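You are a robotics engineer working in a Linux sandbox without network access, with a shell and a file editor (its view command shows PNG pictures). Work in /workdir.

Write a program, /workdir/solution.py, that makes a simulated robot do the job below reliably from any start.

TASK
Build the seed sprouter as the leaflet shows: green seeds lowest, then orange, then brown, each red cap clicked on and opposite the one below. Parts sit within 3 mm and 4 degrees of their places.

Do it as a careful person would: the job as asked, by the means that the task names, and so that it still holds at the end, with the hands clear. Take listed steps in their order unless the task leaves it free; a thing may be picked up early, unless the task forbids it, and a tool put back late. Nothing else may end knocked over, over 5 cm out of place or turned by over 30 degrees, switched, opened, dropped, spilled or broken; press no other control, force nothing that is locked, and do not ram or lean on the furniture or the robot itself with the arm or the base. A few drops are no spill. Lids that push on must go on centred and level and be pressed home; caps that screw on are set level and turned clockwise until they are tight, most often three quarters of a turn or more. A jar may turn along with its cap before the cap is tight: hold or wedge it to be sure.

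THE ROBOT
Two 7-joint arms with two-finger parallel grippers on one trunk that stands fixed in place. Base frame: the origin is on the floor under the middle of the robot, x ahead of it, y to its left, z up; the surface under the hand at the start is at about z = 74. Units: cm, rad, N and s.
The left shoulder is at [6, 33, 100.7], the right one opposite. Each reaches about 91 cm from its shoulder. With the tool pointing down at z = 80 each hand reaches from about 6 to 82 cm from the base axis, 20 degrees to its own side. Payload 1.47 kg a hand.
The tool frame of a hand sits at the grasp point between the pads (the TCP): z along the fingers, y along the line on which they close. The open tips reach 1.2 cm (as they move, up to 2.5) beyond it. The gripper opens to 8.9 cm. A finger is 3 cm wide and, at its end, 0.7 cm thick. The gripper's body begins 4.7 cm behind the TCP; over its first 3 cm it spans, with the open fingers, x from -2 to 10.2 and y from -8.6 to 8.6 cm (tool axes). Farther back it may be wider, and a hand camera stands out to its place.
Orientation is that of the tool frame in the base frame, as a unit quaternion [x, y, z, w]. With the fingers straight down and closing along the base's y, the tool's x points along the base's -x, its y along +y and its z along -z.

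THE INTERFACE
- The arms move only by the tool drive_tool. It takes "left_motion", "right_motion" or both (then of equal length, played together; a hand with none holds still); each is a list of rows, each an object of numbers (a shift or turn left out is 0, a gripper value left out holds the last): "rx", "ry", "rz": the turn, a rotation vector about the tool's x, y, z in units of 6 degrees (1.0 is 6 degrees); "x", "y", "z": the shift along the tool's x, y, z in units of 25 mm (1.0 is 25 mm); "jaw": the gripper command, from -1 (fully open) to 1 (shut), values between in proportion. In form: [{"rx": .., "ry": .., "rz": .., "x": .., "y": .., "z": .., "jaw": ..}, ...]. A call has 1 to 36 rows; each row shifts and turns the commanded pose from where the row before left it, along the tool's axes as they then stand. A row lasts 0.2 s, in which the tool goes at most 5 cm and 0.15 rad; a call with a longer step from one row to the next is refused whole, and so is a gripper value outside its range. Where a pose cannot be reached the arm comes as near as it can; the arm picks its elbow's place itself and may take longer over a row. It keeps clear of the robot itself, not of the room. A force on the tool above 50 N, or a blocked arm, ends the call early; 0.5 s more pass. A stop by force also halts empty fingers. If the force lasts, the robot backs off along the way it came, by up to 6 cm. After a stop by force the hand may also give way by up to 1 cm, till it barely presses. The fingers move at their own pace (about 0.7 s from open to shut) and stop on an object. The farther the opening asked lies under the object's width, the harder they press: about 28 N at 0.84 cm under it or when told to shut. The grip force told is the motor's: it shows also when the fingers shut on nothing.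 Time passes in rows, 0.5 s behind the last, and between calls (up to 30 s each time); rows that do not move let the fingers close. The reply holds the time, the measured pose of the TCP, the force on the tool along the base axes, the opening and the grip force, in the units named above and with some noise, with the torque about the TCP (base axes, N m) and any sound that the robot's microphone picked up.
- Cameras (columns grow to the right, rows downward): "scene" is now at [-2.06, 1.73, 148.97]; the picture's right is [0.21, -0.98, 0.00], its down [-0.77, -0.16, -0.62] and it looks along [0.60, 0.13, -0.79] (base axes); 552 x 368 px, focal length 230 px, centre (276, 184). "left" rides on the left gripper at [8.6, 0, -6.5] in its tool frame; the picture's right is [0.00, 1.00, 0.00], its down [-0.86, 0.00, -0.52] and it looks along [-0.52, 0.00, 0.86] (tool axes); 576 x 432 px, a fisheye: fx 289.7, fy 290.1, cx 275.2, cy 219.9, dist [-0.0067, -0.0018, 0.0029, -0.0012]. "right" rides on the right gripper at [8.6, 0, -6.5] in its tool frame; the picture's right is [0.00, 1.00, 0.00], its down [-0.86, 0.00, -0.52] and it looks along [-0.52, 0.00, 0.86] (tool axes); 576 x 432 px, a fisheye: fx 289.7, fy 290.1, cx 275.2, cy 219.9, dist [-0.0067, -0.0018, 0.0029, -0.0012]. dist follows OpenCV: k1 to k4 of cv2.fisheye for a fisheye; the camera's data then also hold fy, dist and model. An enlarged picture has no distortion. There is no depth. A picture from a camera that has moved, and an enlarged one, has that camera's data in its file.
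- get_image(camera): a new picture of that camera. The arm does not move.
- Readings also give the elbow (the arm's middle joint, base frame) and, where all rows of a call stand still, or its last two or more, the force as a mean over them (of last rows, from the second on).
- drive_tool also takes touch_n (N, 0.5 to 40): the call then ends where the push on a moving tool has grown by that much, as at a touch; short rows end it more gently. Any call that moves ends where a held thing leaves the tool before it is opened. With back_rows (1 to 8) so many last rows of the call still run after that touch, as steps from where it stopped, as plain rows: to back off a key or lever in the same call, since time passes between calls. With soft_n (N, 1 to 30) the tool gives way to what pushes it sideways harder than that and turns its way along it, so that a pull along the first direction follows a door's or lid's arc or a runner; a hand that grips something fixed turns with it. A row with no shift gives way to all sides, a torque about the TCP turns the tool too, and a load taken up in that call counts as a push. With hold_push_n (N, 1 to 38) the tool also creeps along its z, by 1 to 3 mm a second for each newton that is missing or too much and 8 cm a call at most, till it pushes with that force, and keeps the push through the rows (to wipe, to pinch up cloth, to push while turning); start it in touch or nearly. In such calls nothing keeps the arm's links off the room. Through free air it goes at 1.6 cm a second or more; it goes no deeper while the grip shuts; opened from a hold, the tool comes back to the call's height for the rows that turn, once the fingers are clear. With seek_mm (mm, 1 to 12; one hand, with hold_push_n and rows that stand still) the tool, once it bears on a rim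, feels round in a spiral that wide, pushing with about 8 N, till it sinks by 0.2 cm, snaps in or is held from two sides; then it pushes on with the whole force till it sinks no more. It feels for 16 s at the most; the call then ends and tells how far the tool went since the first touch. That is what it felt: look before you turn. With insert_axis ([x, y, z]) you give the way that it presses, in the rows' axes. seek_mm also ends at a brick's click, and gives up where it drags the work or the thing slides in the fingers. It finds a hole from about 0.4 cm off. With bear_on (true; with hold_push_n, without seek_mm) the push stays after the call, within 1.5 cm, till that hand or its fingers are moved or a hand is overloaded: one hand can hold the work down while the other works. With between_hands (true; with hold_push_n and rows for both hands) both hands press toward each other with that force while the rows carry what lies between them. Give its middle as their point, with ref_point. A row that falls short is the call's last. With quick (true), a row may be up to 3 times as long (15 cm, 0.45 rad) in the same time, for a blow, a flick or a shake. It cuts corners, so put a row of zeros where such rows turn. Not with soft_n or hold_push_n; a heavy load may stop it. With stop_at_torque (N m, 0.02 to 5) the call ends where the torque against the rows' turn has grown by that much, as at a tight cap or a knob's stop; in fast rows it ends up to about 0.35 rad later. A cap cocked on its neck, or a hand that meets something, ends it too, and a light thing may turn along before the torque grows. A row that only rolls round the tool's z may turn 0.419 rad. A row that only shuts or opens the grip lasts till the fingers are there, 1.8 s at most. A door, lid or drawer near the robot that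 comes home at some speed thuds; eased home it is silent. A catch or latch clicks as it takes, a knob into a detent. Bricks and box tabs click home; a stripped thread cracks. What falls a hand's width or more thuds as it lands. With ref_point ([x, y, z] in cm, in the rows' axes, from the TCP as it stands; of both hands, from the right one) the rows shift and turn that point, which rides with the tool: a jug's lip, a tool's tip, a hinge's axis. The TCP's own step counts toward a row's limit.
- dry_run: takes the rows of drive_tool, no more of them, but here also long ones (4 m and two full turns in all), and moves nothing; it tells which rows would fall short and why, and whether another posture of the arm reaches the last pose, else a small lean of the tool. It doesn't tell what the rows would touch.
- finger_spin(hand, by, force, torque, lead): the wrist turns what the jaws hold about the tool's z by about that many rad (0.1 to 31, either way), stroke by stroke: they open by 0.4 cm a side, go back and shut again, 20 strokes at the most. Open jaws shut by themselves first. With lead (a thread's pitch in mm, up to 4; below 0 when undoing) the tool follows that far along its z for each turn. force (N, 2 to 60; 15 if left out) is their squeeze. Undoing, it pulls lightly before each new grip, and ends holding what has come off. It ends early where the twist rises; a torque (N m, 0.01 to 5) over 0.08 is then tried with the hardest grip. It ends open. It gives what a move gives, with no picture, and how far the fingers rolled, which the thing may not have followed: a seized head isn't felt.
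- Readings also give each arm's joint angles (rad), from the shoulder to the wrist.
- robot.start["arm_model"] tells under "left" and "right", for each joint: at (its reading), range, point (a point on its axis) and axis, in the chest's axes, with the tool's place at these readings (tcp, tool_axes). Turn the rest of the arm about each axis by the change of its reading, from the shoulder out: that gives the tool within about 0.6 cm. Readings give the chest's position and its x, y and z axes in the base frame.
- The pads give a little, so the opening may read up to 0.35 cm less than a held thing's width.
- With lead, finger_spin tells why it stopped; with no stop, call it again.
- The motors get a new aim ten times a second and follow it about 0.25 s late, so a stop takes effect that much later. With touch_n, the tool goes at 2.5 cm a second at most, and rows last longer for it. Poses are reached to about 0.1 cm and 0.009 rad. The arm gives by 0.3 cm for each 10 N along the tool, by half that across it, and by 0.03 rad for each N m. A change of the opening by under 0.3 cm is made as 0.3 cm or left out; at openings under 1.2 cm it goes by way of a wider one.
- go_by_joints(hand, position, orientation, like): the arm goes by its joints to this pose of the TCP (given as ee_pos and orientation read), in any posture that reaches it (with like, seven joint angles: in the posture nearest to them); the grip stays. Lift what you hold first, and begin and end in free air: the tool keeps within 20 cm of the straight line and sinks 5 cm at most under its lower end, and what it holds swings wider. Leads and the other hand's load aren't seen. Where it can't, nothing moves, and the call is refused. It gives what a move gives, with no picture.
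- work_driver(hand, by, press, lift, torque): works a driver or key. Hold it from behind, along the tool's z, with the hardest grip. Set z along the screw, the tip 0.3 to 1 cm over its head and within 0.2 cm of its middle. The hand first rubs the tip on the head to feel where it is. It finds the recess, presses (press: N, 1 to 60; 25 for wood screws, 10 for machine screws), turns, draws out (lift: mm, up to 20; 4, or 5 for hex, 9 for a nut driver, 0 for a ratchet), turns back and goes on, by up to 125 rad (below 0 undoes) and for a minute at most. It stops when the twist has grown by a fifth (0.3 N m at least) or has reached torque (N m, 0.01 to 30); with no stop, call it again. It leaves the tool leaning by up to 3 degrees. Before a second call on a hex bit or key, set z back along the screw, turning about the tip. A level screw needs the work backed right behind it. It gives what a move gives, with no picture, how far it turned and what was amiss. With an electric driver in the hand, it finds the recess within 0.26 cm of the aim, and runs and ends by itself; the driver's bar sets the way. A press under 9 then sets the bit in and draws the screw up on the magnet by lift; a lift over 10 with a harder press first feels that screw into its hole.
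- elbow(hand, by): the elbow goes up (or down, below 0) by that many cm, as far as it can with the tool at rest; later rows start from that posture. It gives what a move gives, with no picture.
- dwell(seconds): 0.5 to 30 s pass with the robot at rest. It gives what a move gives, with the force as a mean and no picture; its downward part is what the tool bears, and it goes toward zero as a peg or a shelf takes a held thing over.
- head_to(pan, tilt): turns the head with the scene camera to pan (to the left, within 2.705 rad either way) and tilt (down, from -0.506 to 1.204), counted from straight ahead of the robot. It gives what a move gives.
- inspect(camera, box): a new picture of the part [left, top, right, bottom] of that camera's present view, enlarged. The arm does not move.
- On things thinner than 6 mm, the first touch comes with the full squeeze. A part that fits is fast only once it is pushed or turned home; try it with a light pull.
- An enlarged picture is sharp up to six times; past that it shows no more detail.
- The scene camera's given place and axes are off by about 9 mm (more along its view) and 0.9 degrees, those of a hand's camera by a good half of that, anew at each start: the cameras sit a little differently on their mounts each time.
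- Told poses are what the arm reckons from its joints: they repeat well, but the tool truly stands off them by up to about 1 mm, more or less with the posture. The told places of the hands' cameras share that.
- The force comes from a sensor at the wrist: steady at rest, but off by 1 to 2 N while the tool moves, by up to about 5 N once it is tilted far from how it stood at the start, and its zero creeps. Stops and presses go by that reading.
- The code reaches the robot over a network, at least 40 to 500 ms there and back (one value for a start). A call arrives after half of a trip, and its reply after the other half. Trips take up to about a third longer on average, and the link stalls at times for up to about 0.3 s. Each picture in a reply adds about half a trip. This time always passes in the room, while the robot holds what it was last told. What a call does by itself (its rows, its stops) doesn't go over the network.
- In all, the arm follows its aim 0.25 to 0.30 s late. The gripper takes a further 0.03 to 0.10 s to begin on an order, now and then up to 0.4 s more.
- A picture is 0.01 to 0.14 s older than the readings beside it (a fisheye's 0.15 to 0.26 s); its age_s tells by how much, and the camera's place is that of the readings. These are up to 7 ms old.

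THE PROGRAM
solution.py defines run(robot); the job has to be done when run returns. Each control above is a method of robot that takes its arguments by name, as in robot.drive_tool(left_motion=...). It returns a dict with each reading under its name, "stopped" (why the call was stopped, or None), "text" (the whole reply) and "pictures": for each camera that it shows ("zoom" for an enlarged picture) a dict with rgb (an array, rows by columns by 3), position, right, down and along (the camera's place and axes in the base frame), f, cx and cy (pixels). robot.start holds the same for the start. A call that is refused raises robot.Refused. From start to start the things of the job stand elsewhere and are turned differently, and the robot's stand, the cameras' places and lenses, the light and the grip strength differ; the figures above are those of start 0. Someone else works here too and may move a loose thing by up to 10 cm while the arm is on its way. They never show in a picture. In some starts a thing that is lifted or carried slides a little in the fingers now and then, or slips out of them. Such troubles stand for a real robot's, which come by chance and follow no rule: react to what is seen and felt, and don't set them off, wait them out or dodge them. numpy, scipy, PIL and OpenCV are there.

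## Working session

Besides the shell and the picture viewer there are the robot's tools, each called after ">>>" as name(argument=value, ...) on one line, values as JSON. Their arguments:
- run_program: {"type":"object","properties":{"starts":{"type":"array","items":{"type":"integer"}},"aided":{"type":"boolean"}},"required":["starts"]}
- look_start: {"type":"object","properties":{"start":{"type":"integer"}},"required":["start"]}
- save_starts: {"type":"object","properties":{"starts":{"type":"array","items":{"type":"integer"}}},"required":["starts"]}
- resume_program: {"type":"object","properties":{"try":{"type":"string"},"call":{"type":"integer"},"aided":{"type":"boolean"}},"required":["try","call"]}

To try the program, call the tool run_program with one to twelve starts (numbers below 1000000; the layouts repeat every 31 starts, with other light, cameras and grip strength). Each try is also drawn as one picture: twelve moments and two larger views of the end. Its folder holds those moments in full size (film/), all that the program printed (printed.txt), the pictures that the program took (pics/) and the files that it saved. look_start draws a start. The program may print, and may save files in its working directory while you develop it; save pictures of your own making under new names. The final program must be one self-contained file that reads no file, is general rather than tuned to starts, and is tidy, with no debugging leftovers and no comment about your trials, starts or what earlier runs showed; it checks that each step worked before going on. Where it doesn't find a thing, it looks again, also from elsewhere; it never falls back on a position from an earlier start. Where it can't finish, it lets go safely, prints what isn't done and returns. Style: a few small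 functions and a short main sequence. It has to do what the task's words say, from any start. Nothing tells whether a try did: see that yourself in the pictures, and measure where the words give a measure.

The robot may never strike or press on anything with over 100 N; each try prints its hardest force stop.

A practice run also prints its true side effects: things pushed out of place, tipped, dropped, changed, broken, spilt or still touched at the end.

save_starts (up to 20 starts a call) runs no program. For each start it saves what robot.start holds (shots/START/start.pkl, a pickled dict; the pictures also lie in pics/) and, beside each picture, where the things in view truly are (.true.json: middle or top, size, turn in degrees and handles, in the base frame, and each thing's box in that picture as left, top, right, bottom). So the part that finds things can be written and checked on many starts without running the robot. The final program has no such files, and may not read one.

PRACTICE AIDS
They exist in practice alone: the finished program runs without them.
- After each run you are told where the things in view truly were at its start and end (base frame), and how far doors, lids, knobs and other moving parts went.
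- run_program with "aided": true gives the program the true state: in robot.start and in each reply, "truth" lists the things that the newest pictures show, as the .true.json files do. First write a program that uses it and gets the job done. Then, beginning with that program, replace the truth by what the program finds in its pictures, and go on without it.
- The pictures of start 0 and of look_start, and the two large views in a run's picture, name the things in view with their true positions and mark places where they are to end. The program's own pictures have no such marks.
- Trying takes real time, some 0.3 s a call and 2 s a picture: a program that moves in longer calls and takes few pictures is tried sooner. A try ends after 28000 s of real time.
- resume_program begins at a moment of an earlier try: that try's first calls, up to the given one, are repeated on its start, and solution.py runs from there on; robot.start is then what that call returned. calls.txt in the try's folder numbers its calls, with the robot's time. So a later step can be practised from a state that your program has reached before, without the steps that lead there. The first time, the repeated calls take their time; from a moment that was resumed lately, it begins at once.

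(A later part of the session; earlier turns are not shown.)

View /workdir/runs/011_start0/film.png

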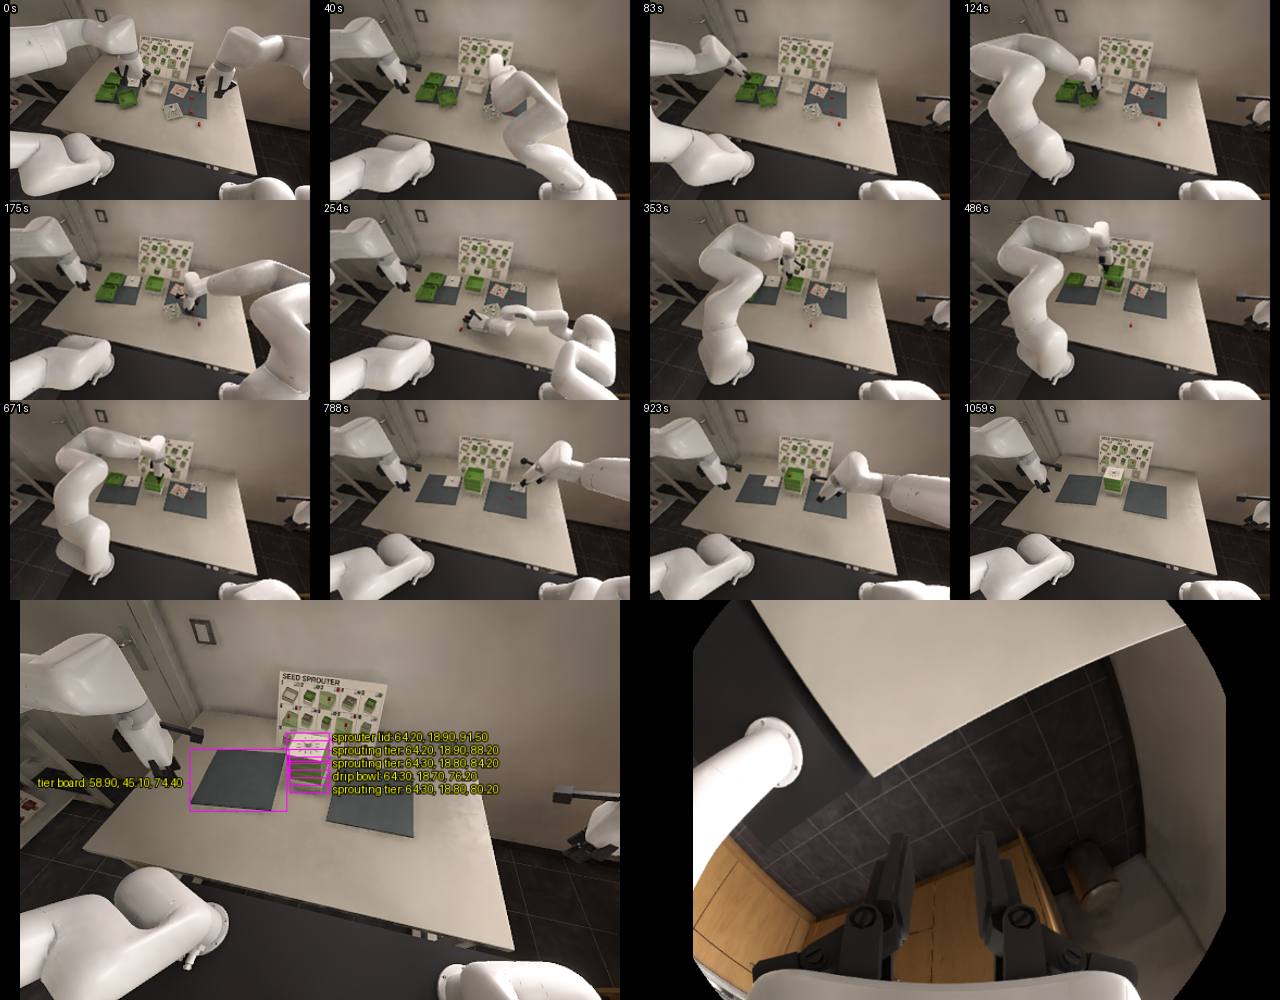

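```bash
cd /workdir && cat mk.sh && cat dev.py && cat src/a_vision.py
```

```text
#!/bin/sh
cd /workdir; cat src/a_vision.py src/c_arm.py src/d_cell.py > final.py
if [ "$1" = final ]; then cp final.py solution.py; else cat final.py dev.py > solution.py; fi
python3 -c "import ast;ast.parse(open('solution.py').read())"; wc -l final.py


# ---- development logging (not part of the final program)
import pickle, time, traceback
_run = run
_LOG = open('log.txt', 'w', buffering=1)
_S = dict(truth=[], n=0, depth=0, t=0)
_KIND = {'drip bowl': 'bowl', 'sprouting tier': 'tier', 'sprouter lid': 'lid', 'bean seed grid': 'grid', 'lentil seed grid': 'grid', 'radish seed grid': 'grid', 'siphon cap': 'cap'}
np.set_printoptions(suppress=True, linewidth=200)
def _f(x):
    if isinstance(x, Part):
        p = pose_of(x.frame); m = middle(x)
        if x.kind == 'cap': p[3:] = heading(x.frame[:, 2]), lean(x.frame), 0
        s = f"{x.kind}{':' + x.seeds if x.seeds else ''}({m[0]:.2f} {m[1]:.2f} {m[2]:.2f} | {p[3]:.1f} {p[4]:.1f} {p[5]:.1f})"
        ts = [t for t in _S['truth'] if _KIND.get(t['name']) == x.kind]
        if ts and m[2] > 50:
            t = min(ts, key=lambda t: norm(m - t['centre']))
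            s += f" err{np.round(m - t['centre'], 2)} {(p[3] - t['yaw'] + 45) % 90 - 45:.1f} tt{t['tilt']}"
        return s
    if isinstance(x, Plan): return f"{x.arm.side} grip{_f(x.grip.frame)} goal{_f(x.goal)}"
    if isinstance(x, Arm): return x.side
    if isinstance(x, View): return 'view'
    if isinstance(x, np.ndarray): return str(np.round(pose_of(x), 1) if x.shape == (4, 4) else np.round(x, 2))
    if isinstance(x, (float, np.floating)): return f'{x:.2f}'
    if isinstance(x, tuple): return '(' + ', '.join(map(_f, x)) + ')'
    if isinstance(x, list): return f'[{len(x)}]'
    if callable(x): return ''
    return str(x)
def _log(*a): print(f"{_S['n']:4d} " + ' ' * _S['depth'] + ' '.join(map(_f, a)), file=_LOG)
def _wrap(cls, name, before=True, extra=None):
    fn = getattr(cls, name)
    def w(self, *a, **k):
        if before: _log('>', name, *a)
        _S['depth'] += 1
        try: r = fn(self, *a, **k)
        except Mishap as e:
            if not hasattr(e, 'logged'): _log('!! MISHAP', name, e); e.logged = 1
            raise
        finally: _S['depth'] -= 1
        if name not in ('take', 'fit_in', 'set_down') and (r is not None or extra or not before): _log('<', name, *(a if before is False else ()), '=', r, *(extra(self, *a) if extra else ()))
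        return r
    setattr(cls, name, w)
for _n in ('install', 'click_cap'): _wrap(Builder, _n)
for _n in ('study', 'plan', 'inspect', 'take', 'restage', 'fit_in', 'set_down'): _wrap(Builder, _n, None)
_wrap(Builder, 'calibrate', False, lambda s, arm, *a: (arm.mount,))
_wrap(Builder, 'scan', False, lambda s, *a: (' '.join(f"{t.kind[0]}{(t.seeds or '')[:1]}{middle(t)[0]:.0f},{middle(t)[1]:.0f}" for t in s.things),))
_wrap(Arm, 'feel', False, lambda s, g, *a: ('off', (s.hand - g)[:2, 3], 'F', s.force))
_fit = fit
def fit(view, part, doubt, about=None):
    r = _fit(view, part, doubt, about)
    if doubt is KNOWN or doubt is HELD:
        a = frame(*middle(part)) if about is None else about
        _log('fit', 'HELD' if doubt is HELD else 'KNOWN', r[0], 'share', r[1], 'step', np.round(pose_of(inv(a) @ r[0].frame @ inv(part.frame) @ a), 2))
        pickle.dump((view.picture, view.mount, view.blinds, tuple(part), doubt, about), open(f"fit{_S['n']:04d}_{part.kind}_{'H' if doubt is HELD else 'K'}.pkl", 'wb'))
    return r
class _Robot:
    def __init__(s, r): s.r = r; s.start = r.start; s.Refused = r.Refused
    def __getattr__(s, name):
        def call(**k):
            _S['n'] += 1
            try: r = getattr(s.r, name)(**k)
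            except s.r.Refused as e: _log('REFUSED', name, e); raise
            if r.get('truth') and name in ('get_image', 'inspect'): _S['truth'] = r['truth']
            heard = [l for l in r['text'].splitlines() if 'heard' in l]
            if heard or (r['stopped'] and 'touch_n' not in k): _log('~', name, str(r['stopped']).split('; the commanded')[0], *heard)
            elif r['stopped'] and 'as much as was asked' not in str(r['stopped']): _log('~', name, r['stopped'])
            if name == 'dry_run' and any('fall short' in key for key in r): _log('~ dry', str([v for key, v in r.items() if 'fall short' in key])[:160])
            if name == 'go_by_joints': _log('~ joints', str(r[k['hand'] + '_joint angles']))
            if name == 'drive_tool' and len(list(k.values())[0]) == 3 and abs(list(k.values())[0][0].get('z', 0) - 0.1) < 0.004: _log('~ press', str(r.get('left_mean force')), str(r['left_ee_pos']))
            return r
        return call
def run(robot):
    t = time.process_time()
    try: _run(_Robot(robot))
    except Exception: traceback.print_exc(file=_LOG); print('CRASH')
    print('calls', _S['n'], 'cpu', round(time.process_time() - t))
"""Builds the seed sprouter on its drip bowl: three times tier, cap and grid, then the lid.

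The left hand does all the fitting. What it cannot fit as it lies is first set down afresh by
either hand: far parts are brought nearer and lying caps are stood upright.

Lengths are in cm, angles in degrees. A part's frame sits in the middle of its underside, with x
toward its stem or hole. A hand's frame sits at the TCP, with z up the wrist and x away from the
camera. A box is a frame with a low and a high corner in it.
"""
from collections import namedtuple
from itertools import product

import cv2
import numpy as np
from numpy.linalg import inv, norm
from scipy.ndimage import gaussian_filter1d, median_filter
from scipy.optimize import least_squares
from scipy.spatial.transform import Rotation

Part = namedtuple('Part', 'kind frame seeds', defaults=[None])
# skirt and edge are the heights of the outline on the sides turned to and away from the camera.
Shape = namedtuple('Shape', 'colour size skirt edge height')
SHAPES = {'bowl': Shape('white', 12.0, 4.38, 4.38, 4.5),
          'tier': Shape('green', 12.05, 0.65, 4.42, 4.6),
          'grid': Shape('white', 11.12, 0.3, 0.3, 2.6),
          'lid': Shape('white', 12.0, 0.88, 0.88, 3.2),
          'cap': Shape('red', 1.8, 0.0, 2.3, 2.4)}
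CAP_PROFILE = [(0.83, 0), (0.895, 0.06), (0.895, 2.11), (0.83, 2.2), (0.52, 2.35), (0.3, 2.39), (0, 2.4)]
TABLE, BOARD = 74.0, 74.8
FOOT = 0.6                  # depth to which a tier or the lid plugs into the rim below
FLOOR = 0.72                # height of a tier's floor
STEM, STEM_TOP = 3.4, 2.23  # the stem's distance from the middle, and its height
TIP = 2.5                   # reach of nearly shut fingers beyond the TCP
CAMERA = np.array([-8.6, 0, 6.5])
CAMERA_AXES = np.array([[0, 1, 0], [0.855, 0, 0.518], [0.518, 0, -0.855]])
SIGHT = 23                  # radius round the camera's foot in which things are told apart

# Doubt in a pose (x, y, z, yaw, tilt, roll) before it is fitted to a picture.
LOOSE = np.array([3, 3, 0.7, 8, 1.5, 1.5])
KNOWN = np.array([0.3, 0.3, 0.3, 3, 0.3, 0.3])
HELD = np.array([0.3, 0.1, 0.3, 4, 3, 1])


class Mishap(Exception):
    """Something did not go as planned."""


# ---------------------------------------------------------------- geometry

def frame(x=0, y=0, z=0, yaw=0, tilt=0, roll=0):
    out = np.eye(4)
    out[:3, :3] = Rotation.from_euler('ZYX', [yaw, tilt, roll], degrees=True).as_matrix()
    out[:3, 3] = x, y, z
    return out


def pose_of(matrix):
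    return np.r_[matrix[:3, 3], Rotation.from_matrix(matrix[:3, :3]).as_euler('ZYX', degrees=True)]


def apply(matrix, points):
    return np.asarray(points, float) @ matrix[:3, :3].T + matrix[:3, 3]


def raised(matrix, by):
    return frame(z=by) @ matrix


def heading(vector):
    return np.degrees(np.arctan2(vector[1], vector[0]))


def lean(matrix):
    return np.degrees(np.arccos(np.clip(matrix[2, 2], -1, 1)))


def middle(part):
    return apply(part.frame, [0, 0, SHAPES[part.kind].height / 2])


def upright(part):
    return part._replace(frame=frame(*part.frame[:3, 3], heading(part.frame[:, 0])))


def nearest_turn(part, like):
    """The square part, with its frame turned by quarters to face as like does."""
    turns = [part.frame @ frame(yaw=90 * k) for k in range(4)]
    return part._replace(frame=max(turns, key=lambda turn: turn[:, 0] @ like.frame[:, 0]))


def apart(a, b):
    return norm(np.subtract(a[:2], b[:2]))


def ring(radius, z, count=24):
    angle = np.arange(count) * 2 * np.pi / count
    return np.c_[radius * np.cos(angle), radius * np.sin(angle), np.full(count, z)]


def sheet(xs, ys, z):
    x, y = np.meshgrid(xs, ys)
    return np.stack([x, y, np.full_like(x, z, float)], -1)


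def block(matrix, half, low, high):
    return matrix, np.array([-half, -half, low]), np.array([half, half, high])


def boxes_of(part):
    """A part's body, and the knob of a grid or lid."""
    shape = SHAPES[part.kind]
    return [block(part.frame, shape.size / 2, 0, shape.edge + 0.15), block(part.frame, 0.9, 0, shape.height)]


def finger_boxes(hand, opening):
    boxes = [(hand, np.array([-2, -opening / 2 - 4.5, 4.6]), np.array([2, opening / 2 + 4.5, 12]))]
    for (thick, low, high), side in product([(0.9, -TIP, 0), (1.6, -0.5, 2.5), (4.5, 1.8, 4.7)], (1, -1)):
        near, far = sorted([side * opening / 2, side * (opening / 2 + thick)])
        boxes.append((hand, np.array([-1.5, near, low]), np.array([1.5, far, high])))
    return boxes


def points_in(boxes):
    spans = [[np.linspace(a, b, int((b - a) / 1.6) + 2) for a, b in zip(low, high)] for _, low, high in boxes]
    return np.vstack([apply(box[0], list(product(*span))) for box, span in zip(boxes, spans)])


def gap(points, boxes):
    """The least distance between points and boxes; below 0 where they overlap."""
    least = np.inf
    for matrix, low, high in boxes:
        local = apply(inv(matrix), points)
        beyond = np.maximum(low - local, local - high)
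        least = min(least, np.min(norm(np.maximum(beyond, 0), axis=-1) + np.minimum(beyond.max(-1), 0)))
    return least


def hides(box, eye, points):
    start = apply(inv(box[0]), eye)
    ray = apply(inv(box[0]), points) - start + 1e-9
    a, b = (box[1] - 0.2 - start) / ray, (box[2] + 0.2 - start) / ray
    return np.maximum(np.minimum(a, b).max(-1), 0) < np.minimum(np.maximum(a, b).min(-1), 1)


# ---------------------------------------------------------------- pictures

class View:
    """A hand camera's picture. mount: how the camera sits off its told place. blinds: boxes in the way."""

    def __init__(self, picture, mount, blinds=()):
        self.picture, self.mount, self.blinds = picture, mount, blinds
        self.axes = np.array([picture['right'], picture['down'], picture['along']], float)
        self.place = np.array(picture['position'], float)
        self.eye = self.place + mount[:3] @ self.axes
        rgb = picture['rgb'].astype(np.float32)
        r, g, b = np.moveaxis(rgb, -1, 0)
        self.layers = {'rgb': rgb, 'green': (2 * g - r - b) / 6, 'white': (r + g + 2 * b) / 4,
                       'red': 100 * blur((r - g) / (r + g + 16), 1)}

    def project(self, points, mount=None):
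        mount, pic = self.mount if mount is None else mount, self.picture
        turn = Rotation.from_rotvec(mount[3:], degrees=True).as_matrix()
        ray = ((points - self.place) @ self.axes.T - mount[:3]) @ turn
        if pic.get('model') == 'fisheye':
            radius = np.hypot(ray[..., 0], ray[..., 1]) + 1e-9
            angle = np.arctan2(radius, ray[..., 2])
            scale = angle * np.polyval([*pic['dist'][::-1], 1], np.minimum(angle, 1.2) ** 2) / radius
        else:
            scale = 1 / np.maximum(ray[..., 2], 1e-3)
        return ray[..., :2] * scale[..., None] * [pic['f'], pic.get('fy', pic['f'])] + [pic['cx'], pic['cy']]

    def sees(self, points):
        pixel, ray = self.project(points), points - self.eye
        inside = np.all((pixel > 2) & (pixel < np.array(self.layers['red'].shape[::-1]) - 3), -1)
        inside &= ray @ self.axes[2] > 0.53 * norm(ray, axis=-1)
        for box in self.blinds:
            inside &= ~hides(box, self.eye, points)
        return inside

    def read(self, layer, pixels):
        return cv2.remap(self.layers[layer], pixels.astype(np.float32), None, cv2.INTER_LINEAR)

    def sample(self, layer, points):
        return self.read(layer, self.project(points))

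    def pixel_size(self, point):
        return norm(point - self.eye) / self.picture['f']

    def ground(self, z, half=SIGHT + 7, cell=0.25):
        """A square sheet of points at height z round the camera's foot."""
        axis = np.arange(-half, half + 0.01, cell)
        return sheet(self.eye[0] + axis, self.eye[1] + axis, z)


def blur(image, sigma):
    return cv2.GaussianBlur(image, (0, 0), sigma)


def soften(residual, softness):
    """Residuals whose squares grow only slowly beyond softness, so that stray ones do little harm."""
    return np.sign(residual) * softness * np.sqrt(np.log1p((residual / softness) ** 2))


def trace_side(view, part, quarter, reach):
    """The straight edge near one side of an outline: model points, pixels, normals, samples in view."""
    shape, turn = SHAPES[part.kind], frame(yaw=90 * quarter)
    side, along, half = part.frame @ turn, np.linspace(-0.45, 0.45, 36) * shape.size, shape.size / 2
    height = shape.skirt if apply(inv(side), view.eye)[0] > half else shape.edge
    model = sheet([half], along, height)[:, 0]
    step = view.pixel_size(apply(side, model[18])) / 3
    count = int(reach / step) + 9
    strip = sheet(half + np.arange(-count, count + 1) * step, along, height)
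    profile = np.mean([view.sample(shape.colour, apply(side, strip + [0, d, 0])) for d in (-0.1, 0, 0.1)], 0)
    seen = view.sees(apply(side, strip))
    fall = (np.roll(profile, 2, 1) - np.roll(profile, -2, 1)) * np.roll(seen, 4, 1) * np.roll(seen, -4, 1)
    ends, rows = np.arange(8, 2 * count - 7, 1 + count // 40), np.arange(len(along))[:, None]
    lines = np.rint(np.linspace(*np.meshgrid(ends, ends), len(along))).astype(int).reshape(len(along), -1)
    score = (fall / (abs(fall) + 10))[rows, lines].sum(0)
    line = lines[:, np.argmax(score * (1 - 0.3 * (abs(lines - count) / count).mean(0)))]
    peak = line - 4 + fall[rows, line[:, None] + np.arange(-4, 5)].argmax(1)
    before, top, after = fall[rows, peak[:, None] + [-2, 0, 2]].T
    shift = np.clip((before - after) / np.minimum(before - 2 * top + after, -1e-6), -1.5, 1.5)
    found = model + np.outer((peak + shift - count) * step, [1, 0, 0])
    pixels = view.project(apply(side, found))
    tangent = view.project(apply(side, found + [0, 0.1, 0])) - pixels
    normals = tangent[:, ::-1] * [1, -1] / norm(tangent, axis=1, keepdims=True)
    good = (median_filter(fall[rows[:, 0], line], 9) > 2) & (top > 2) & (abs(peak - line) < 4)
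    return apply(turn, model)[good], pixels[good], normals[good], seen[rows[:, 0], line]


def trace_cap(view, cap, reach):
    """As trace_side, for the whole outline of a cap in an enlarged picture."""
    model = np.vstack([ring(radius, z, 48) for radius, z in CAP_PROFILE])
    pixels = view.project(apply(cap.frame, model))
    hull = cv2.convexHull(pixels.astype(np.float32), returnPoints=False)[:, 0]
    hull = np.append(hull, hull[0])
    run = np.append(0, np.cumsum(norm(np.diff(pixels[hull], axis=0), axis=1)))
    model = np.transpose([np.interp(np.arange(72) * run[-1] / 72, run, axis) for axis in model[hull].T])
    pixels = view.project(apply(cap.frame, model))
    tangent = np.roll(pixels, -1, 0) - np.roll(pixels, 1, 0)
    normals = tangent[:, ::-1] * [1, -1] / norm(tangent, axis=1, keepdims=True)
    span = reach / view.pixel_size(middle(cap)) + 7
    probes = pixels[:, None] + np.arange(-span, span, 0.5)[:, None] * normals[:, None]
    fall = -gaussian_filter1d(view.read('red', probes), 3, order=1)
    good = fall.max(1) > 0.8
    return model[good], probes[np.arange(72), fall.argmax(1)][good], normals[good] / 3, np.ones(72)


def trace(view, part, reach):
    if part.kind == 'cap':
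        return trace_cap(view, part, reach)
    return [np.concatenate(column) for column in zip(*(trace_side(view, part, k, reach) for k in range(4)))]


def misfit(view, edges, matrix, mount=None):
    return ((view.project(apply(matrix, edges[0]), mount) - edges[1]) * edges[2]).sum(1)


def fit(view, part, doubt, about=None):
    """Fits a part's outline by shifts and turns along the axes of about. Gives it and the share of outline found."""
    about, step, fitted = frame(*middle(part)) if about is None else about, np.zeros(6), part

    def moved(step):
        return about @ frame(*step) @ inv(about) @ part.frame
    for reach, softness in ((0.8, 3.0), (0.4, 2.0), (0.15, 1.0), (0.02, 0.5)):
        edges = trace(view, fitted, reach)
        if len(edges[0]) < 25:
            return part, 0.0
        step = least_squares(lambda s: np.r_[soften(misfit(view, edges, moved(s)), softness), s / doubt],
                             step, x_scale=doubt, max_nfev=15).x
        fitted = part._replace(frame=moved(step))
    return fitted, (abs(misfit(view, edges, fitted.frame)) < 0.8).sum() / max(edges[3].sum(), 45)


def slopes_of(view, layer, points):
    """Direction of the edges in a top view, as vectors of at most unit length."""
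    slope = np.dstack(np.gradient(blur(view.sample(layer, points), 0.8))[::-1])
    return (slope * (view.sees(points) / (norm(slope, axis=-1) + 1.5))[..., None]).astype(np.float32)


def square_guesses(view, kind, base, half):
    """Places at height base where the view shows a square outline of this kind's size."""
    shape, ground = SHAPES[kind], view.ground(base, half)
    slopes = [slopes_of(view, shape.colour, ground + [0, 0, z]) for z in (shape.skirt, shape.edge)]
    size, cells = ground.shape[:2], shape.size / 0.25
    facing = np.arange(size[0]) > size[0] / 2
    best, best_yaw = np.full(size, -1, np.float32), np.zeros(size)
    for yaw in range(0, 90, 3):
        sides = []
        for quarter in range(4):
            warp = cv2.getRotationMatrix2D(((size[0] - 1) / 2,) * 2, yaw + 90 * quarter, 1)
            low, high = (cv2.warpAffine(cv2.transform(slope, warp[:1, :2]), warp, size) for slope in slopes)
            band = cv2.dilate(cv2.blur(np.where(facing, low, high), (1, int(0.9 * cells) | 1)), np.ones((1, 3)))
            sides.append(cv2.warpAffine(np.roll(band, round(cells / 2), 1), cv2.invertAffineTransform(warp), size))
        score = 0.7 * np.mean(sides, 0) + 0.3 * np.min(sides, 0)
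        best_yaw[score > best], best = yaw, np.maximum(score, best)
    peaks = np.argwhere((best > 0.3) & (best == cv2.dilate(best, np.ones((17, 17)))))
    peaks = sorted(map(tuple, peaks), key=lambda peak: -best[peak])[:7]
    return [Part(kind, frame(*ground[peak], best_yaw[peak])) for peak in peaks]


def looks_like(view, part):
    """What an outline holds: (kind, colour of the seeds)."""
    edge, axis = SHAPES[part.kind].edge, np.arange(-5, 5.01, 0.125)
    points, radius = apply(part.frame, sheet(axis, axis, edge)), np.hypot(*np.meshgrid(axis, axis))
    seen, rgb = view.sees(points), view.sample('rgb', points)
    if seen.mean() < 0.6:
        return None, None
    if np.mean((rgb[..., 1] > 1.1 * rgb[..., ::2].max(-1))[seen]) > 0.8:
        return 'tier', None
    grey = rgb.mean(-1) + 1
    if np.median(abs(grey / blur(grey, 3) - 1)[seen & (radius > 4.4)]) > 0.055:
        inside = rgb[seen & (radius > 4.6)]
        tones = np.array_split(inside[np.argsort(inside[:, 1])], 4)
        red_loss, green_loss, _ = 1 - tones[0].mean(0) / tones[-1].mean(0)
        return 'grid', ('green' if red_loss > green_loss else 'brown' if red_loss > 0.76 * green_loss else 'orange')
    spokes = view.sample('white', apply(part.frame, [ring(r, edge, 120) for r in (3.0, 3.4, 3.8)]))
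    spokes = np.median(spokes.mean(0).reshape(12, 10), 0)
    if spokes[[9, 0, 1]].min() < 0.8 * spokes[3:8].mean():
        return 'lid', None
    across = sheet([5.45, 5.86, 6.3], axis, edge)
    rims = [view.sample('white', apply(part.frame @ frame(yaw=90 * k), across)) + 1 for k in range(4)]
    ridged = [np.median(rim[:, 1] / rim[:, ::2].max(1)) > 1.05 for rim in rims]
    return ('bowl' if sum(ridged) >= 3 else None), None


def outlines(view, kind, base, half):
    """The outlines of one kind's size at about the height base, the plainest first."""
    fitted = [fit(view, guess, LOOSE) for guess in square_guesses(view, kind, base, half)]
    return [part for part, share in sorted(fitted, key=lambda pair: -pair[1])
            if share > 0.6 and abs(part.frame[2, 3] - base) < 2 and apart(middle(part), view.eye) < half - 7]


def find_squares(view, kind, base, half=SIGHT + 7):
    found = []
    for part in outlines(view, kind, base, half):
        seen, seeds = looks_like(view, part)
        if seen == kind and all(apart(middle(part), middle(other)) > 9 for other in found):
            found.append(part._replace(seeds=seeds))
    return found


def find_caps(view, base, half=SIGHT):
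    """Rough places of cap-sized red patches at about the height base."""
    points = view.ground(base + 1, half, 0.125)
    r, g, b = cv2.split(view.sample('rgb', points))
    mask = (r - g - 1.5 * np.maximum(g - b, 0) > 0.3 * r + 4) & view.sees(points)
    count, labels = cv2.connectedComponents(cv2.erode(mask.astype(np.uint8), np.ones((5, 5))))
    patches = [points[labels == label] for label in range(1, count)]
    return [Part('cap', frame(*patch.mean(0)[:2], base)) for patch in patches if 0.6 < len(patch) / 64 < 9]


def cap_pose(view, guess):
    """Whether a cap stands or lies, and which way its dome points. None if it is no cap."""
    ways = [frame()] + [frame(yaw=yaw, tilt=90) for yaw in range(0, 360, 45)]
    tries = [guess._replace(frame=frame(*middle(guess)) @ way @ frame(z=-1.2)) for way in ways]
    cap, share = max((fit(view, cap, LOOSE * [1, 1, 1, 8, 1, 1]) for cap in tries), key=lambda pair: pair[1])
    return cap if share > 0.6 else None


def faced(view, part):
    """The part with its x turned toward its stem or hole. None if the view does not show it plainly."""
    if part.kind not in ('tier', 'grid'):
        return part
    turns = [part.frame @ frame(yaw=90 * k) for k in range(4)]
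    axis, height = np.linspace(-0.6, 0.6, 17), STEM_TOP if part.kind == 'tier' else SHAPES['grid'].edge
    patches = [view.sample('rgb', apply(turn, sheet(STEM + axis, axis, height))).mean(-1) + 1 for turn in turns]
    grain = np.array([np.std(blur(patch, 1) - blur(patch, 4)) / patch.mean() for patch in patches]) + 0.003
    marks = grain if part.kind == 'tier' else 1 / grain
    return part._replace(frame=turns[marks.argmax()]) if marks.max() > 1.5 * np.sort(marks)[-2] else None


def bare_spots(view, radius):
    """Points with nothing but one even surface within radius, each with its brightness."""
    points = view.ground(TABLE, SIGHT, 0.5)
    tone = np.log(blur(view.sample('rgb', points), 0.8) + 10)
    even = (norm(np.gradient(tone, axis=(0, 1)), axis=0).max(-1) < 0.05) & view.sees(points)
    room = cv2.distanceTransform(np.pad(even, 1).astype(np.uint8), cv2.DIST_L2, 5)[1:-1, 1:-1] * 0.5
    return [(points[i, j], np.exp(tone[i, j].mean()) / 255)
            for i, j in np.argwhere(room > radius) if i % 5 == 0 and j % 5 == 0]


def solve_mount(sightings):
    """The camera's mount that makes several (view, part) of one square part agree. None if none does."""
    edges, first = [trace(view, part, 0.02) for view, part in sightings], sightings[0][1].frame

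    def errors(x):
        return np.concatenate([misfit(view, found, first @ frame(*x[6:]), x[:6])
                               for (view, _), found in zip(sightings, edges)])
    rough = least_squares(lambda x: np.r_[errors(x), x], np.zeros(12)).x
    fine = least_squares(lambda x: np.r_[soften(errors(x), 0.5), x], rough).x
    return fine[:6] if np.percentile(abs(errors(fine)), 80) < 0.8 else None
```

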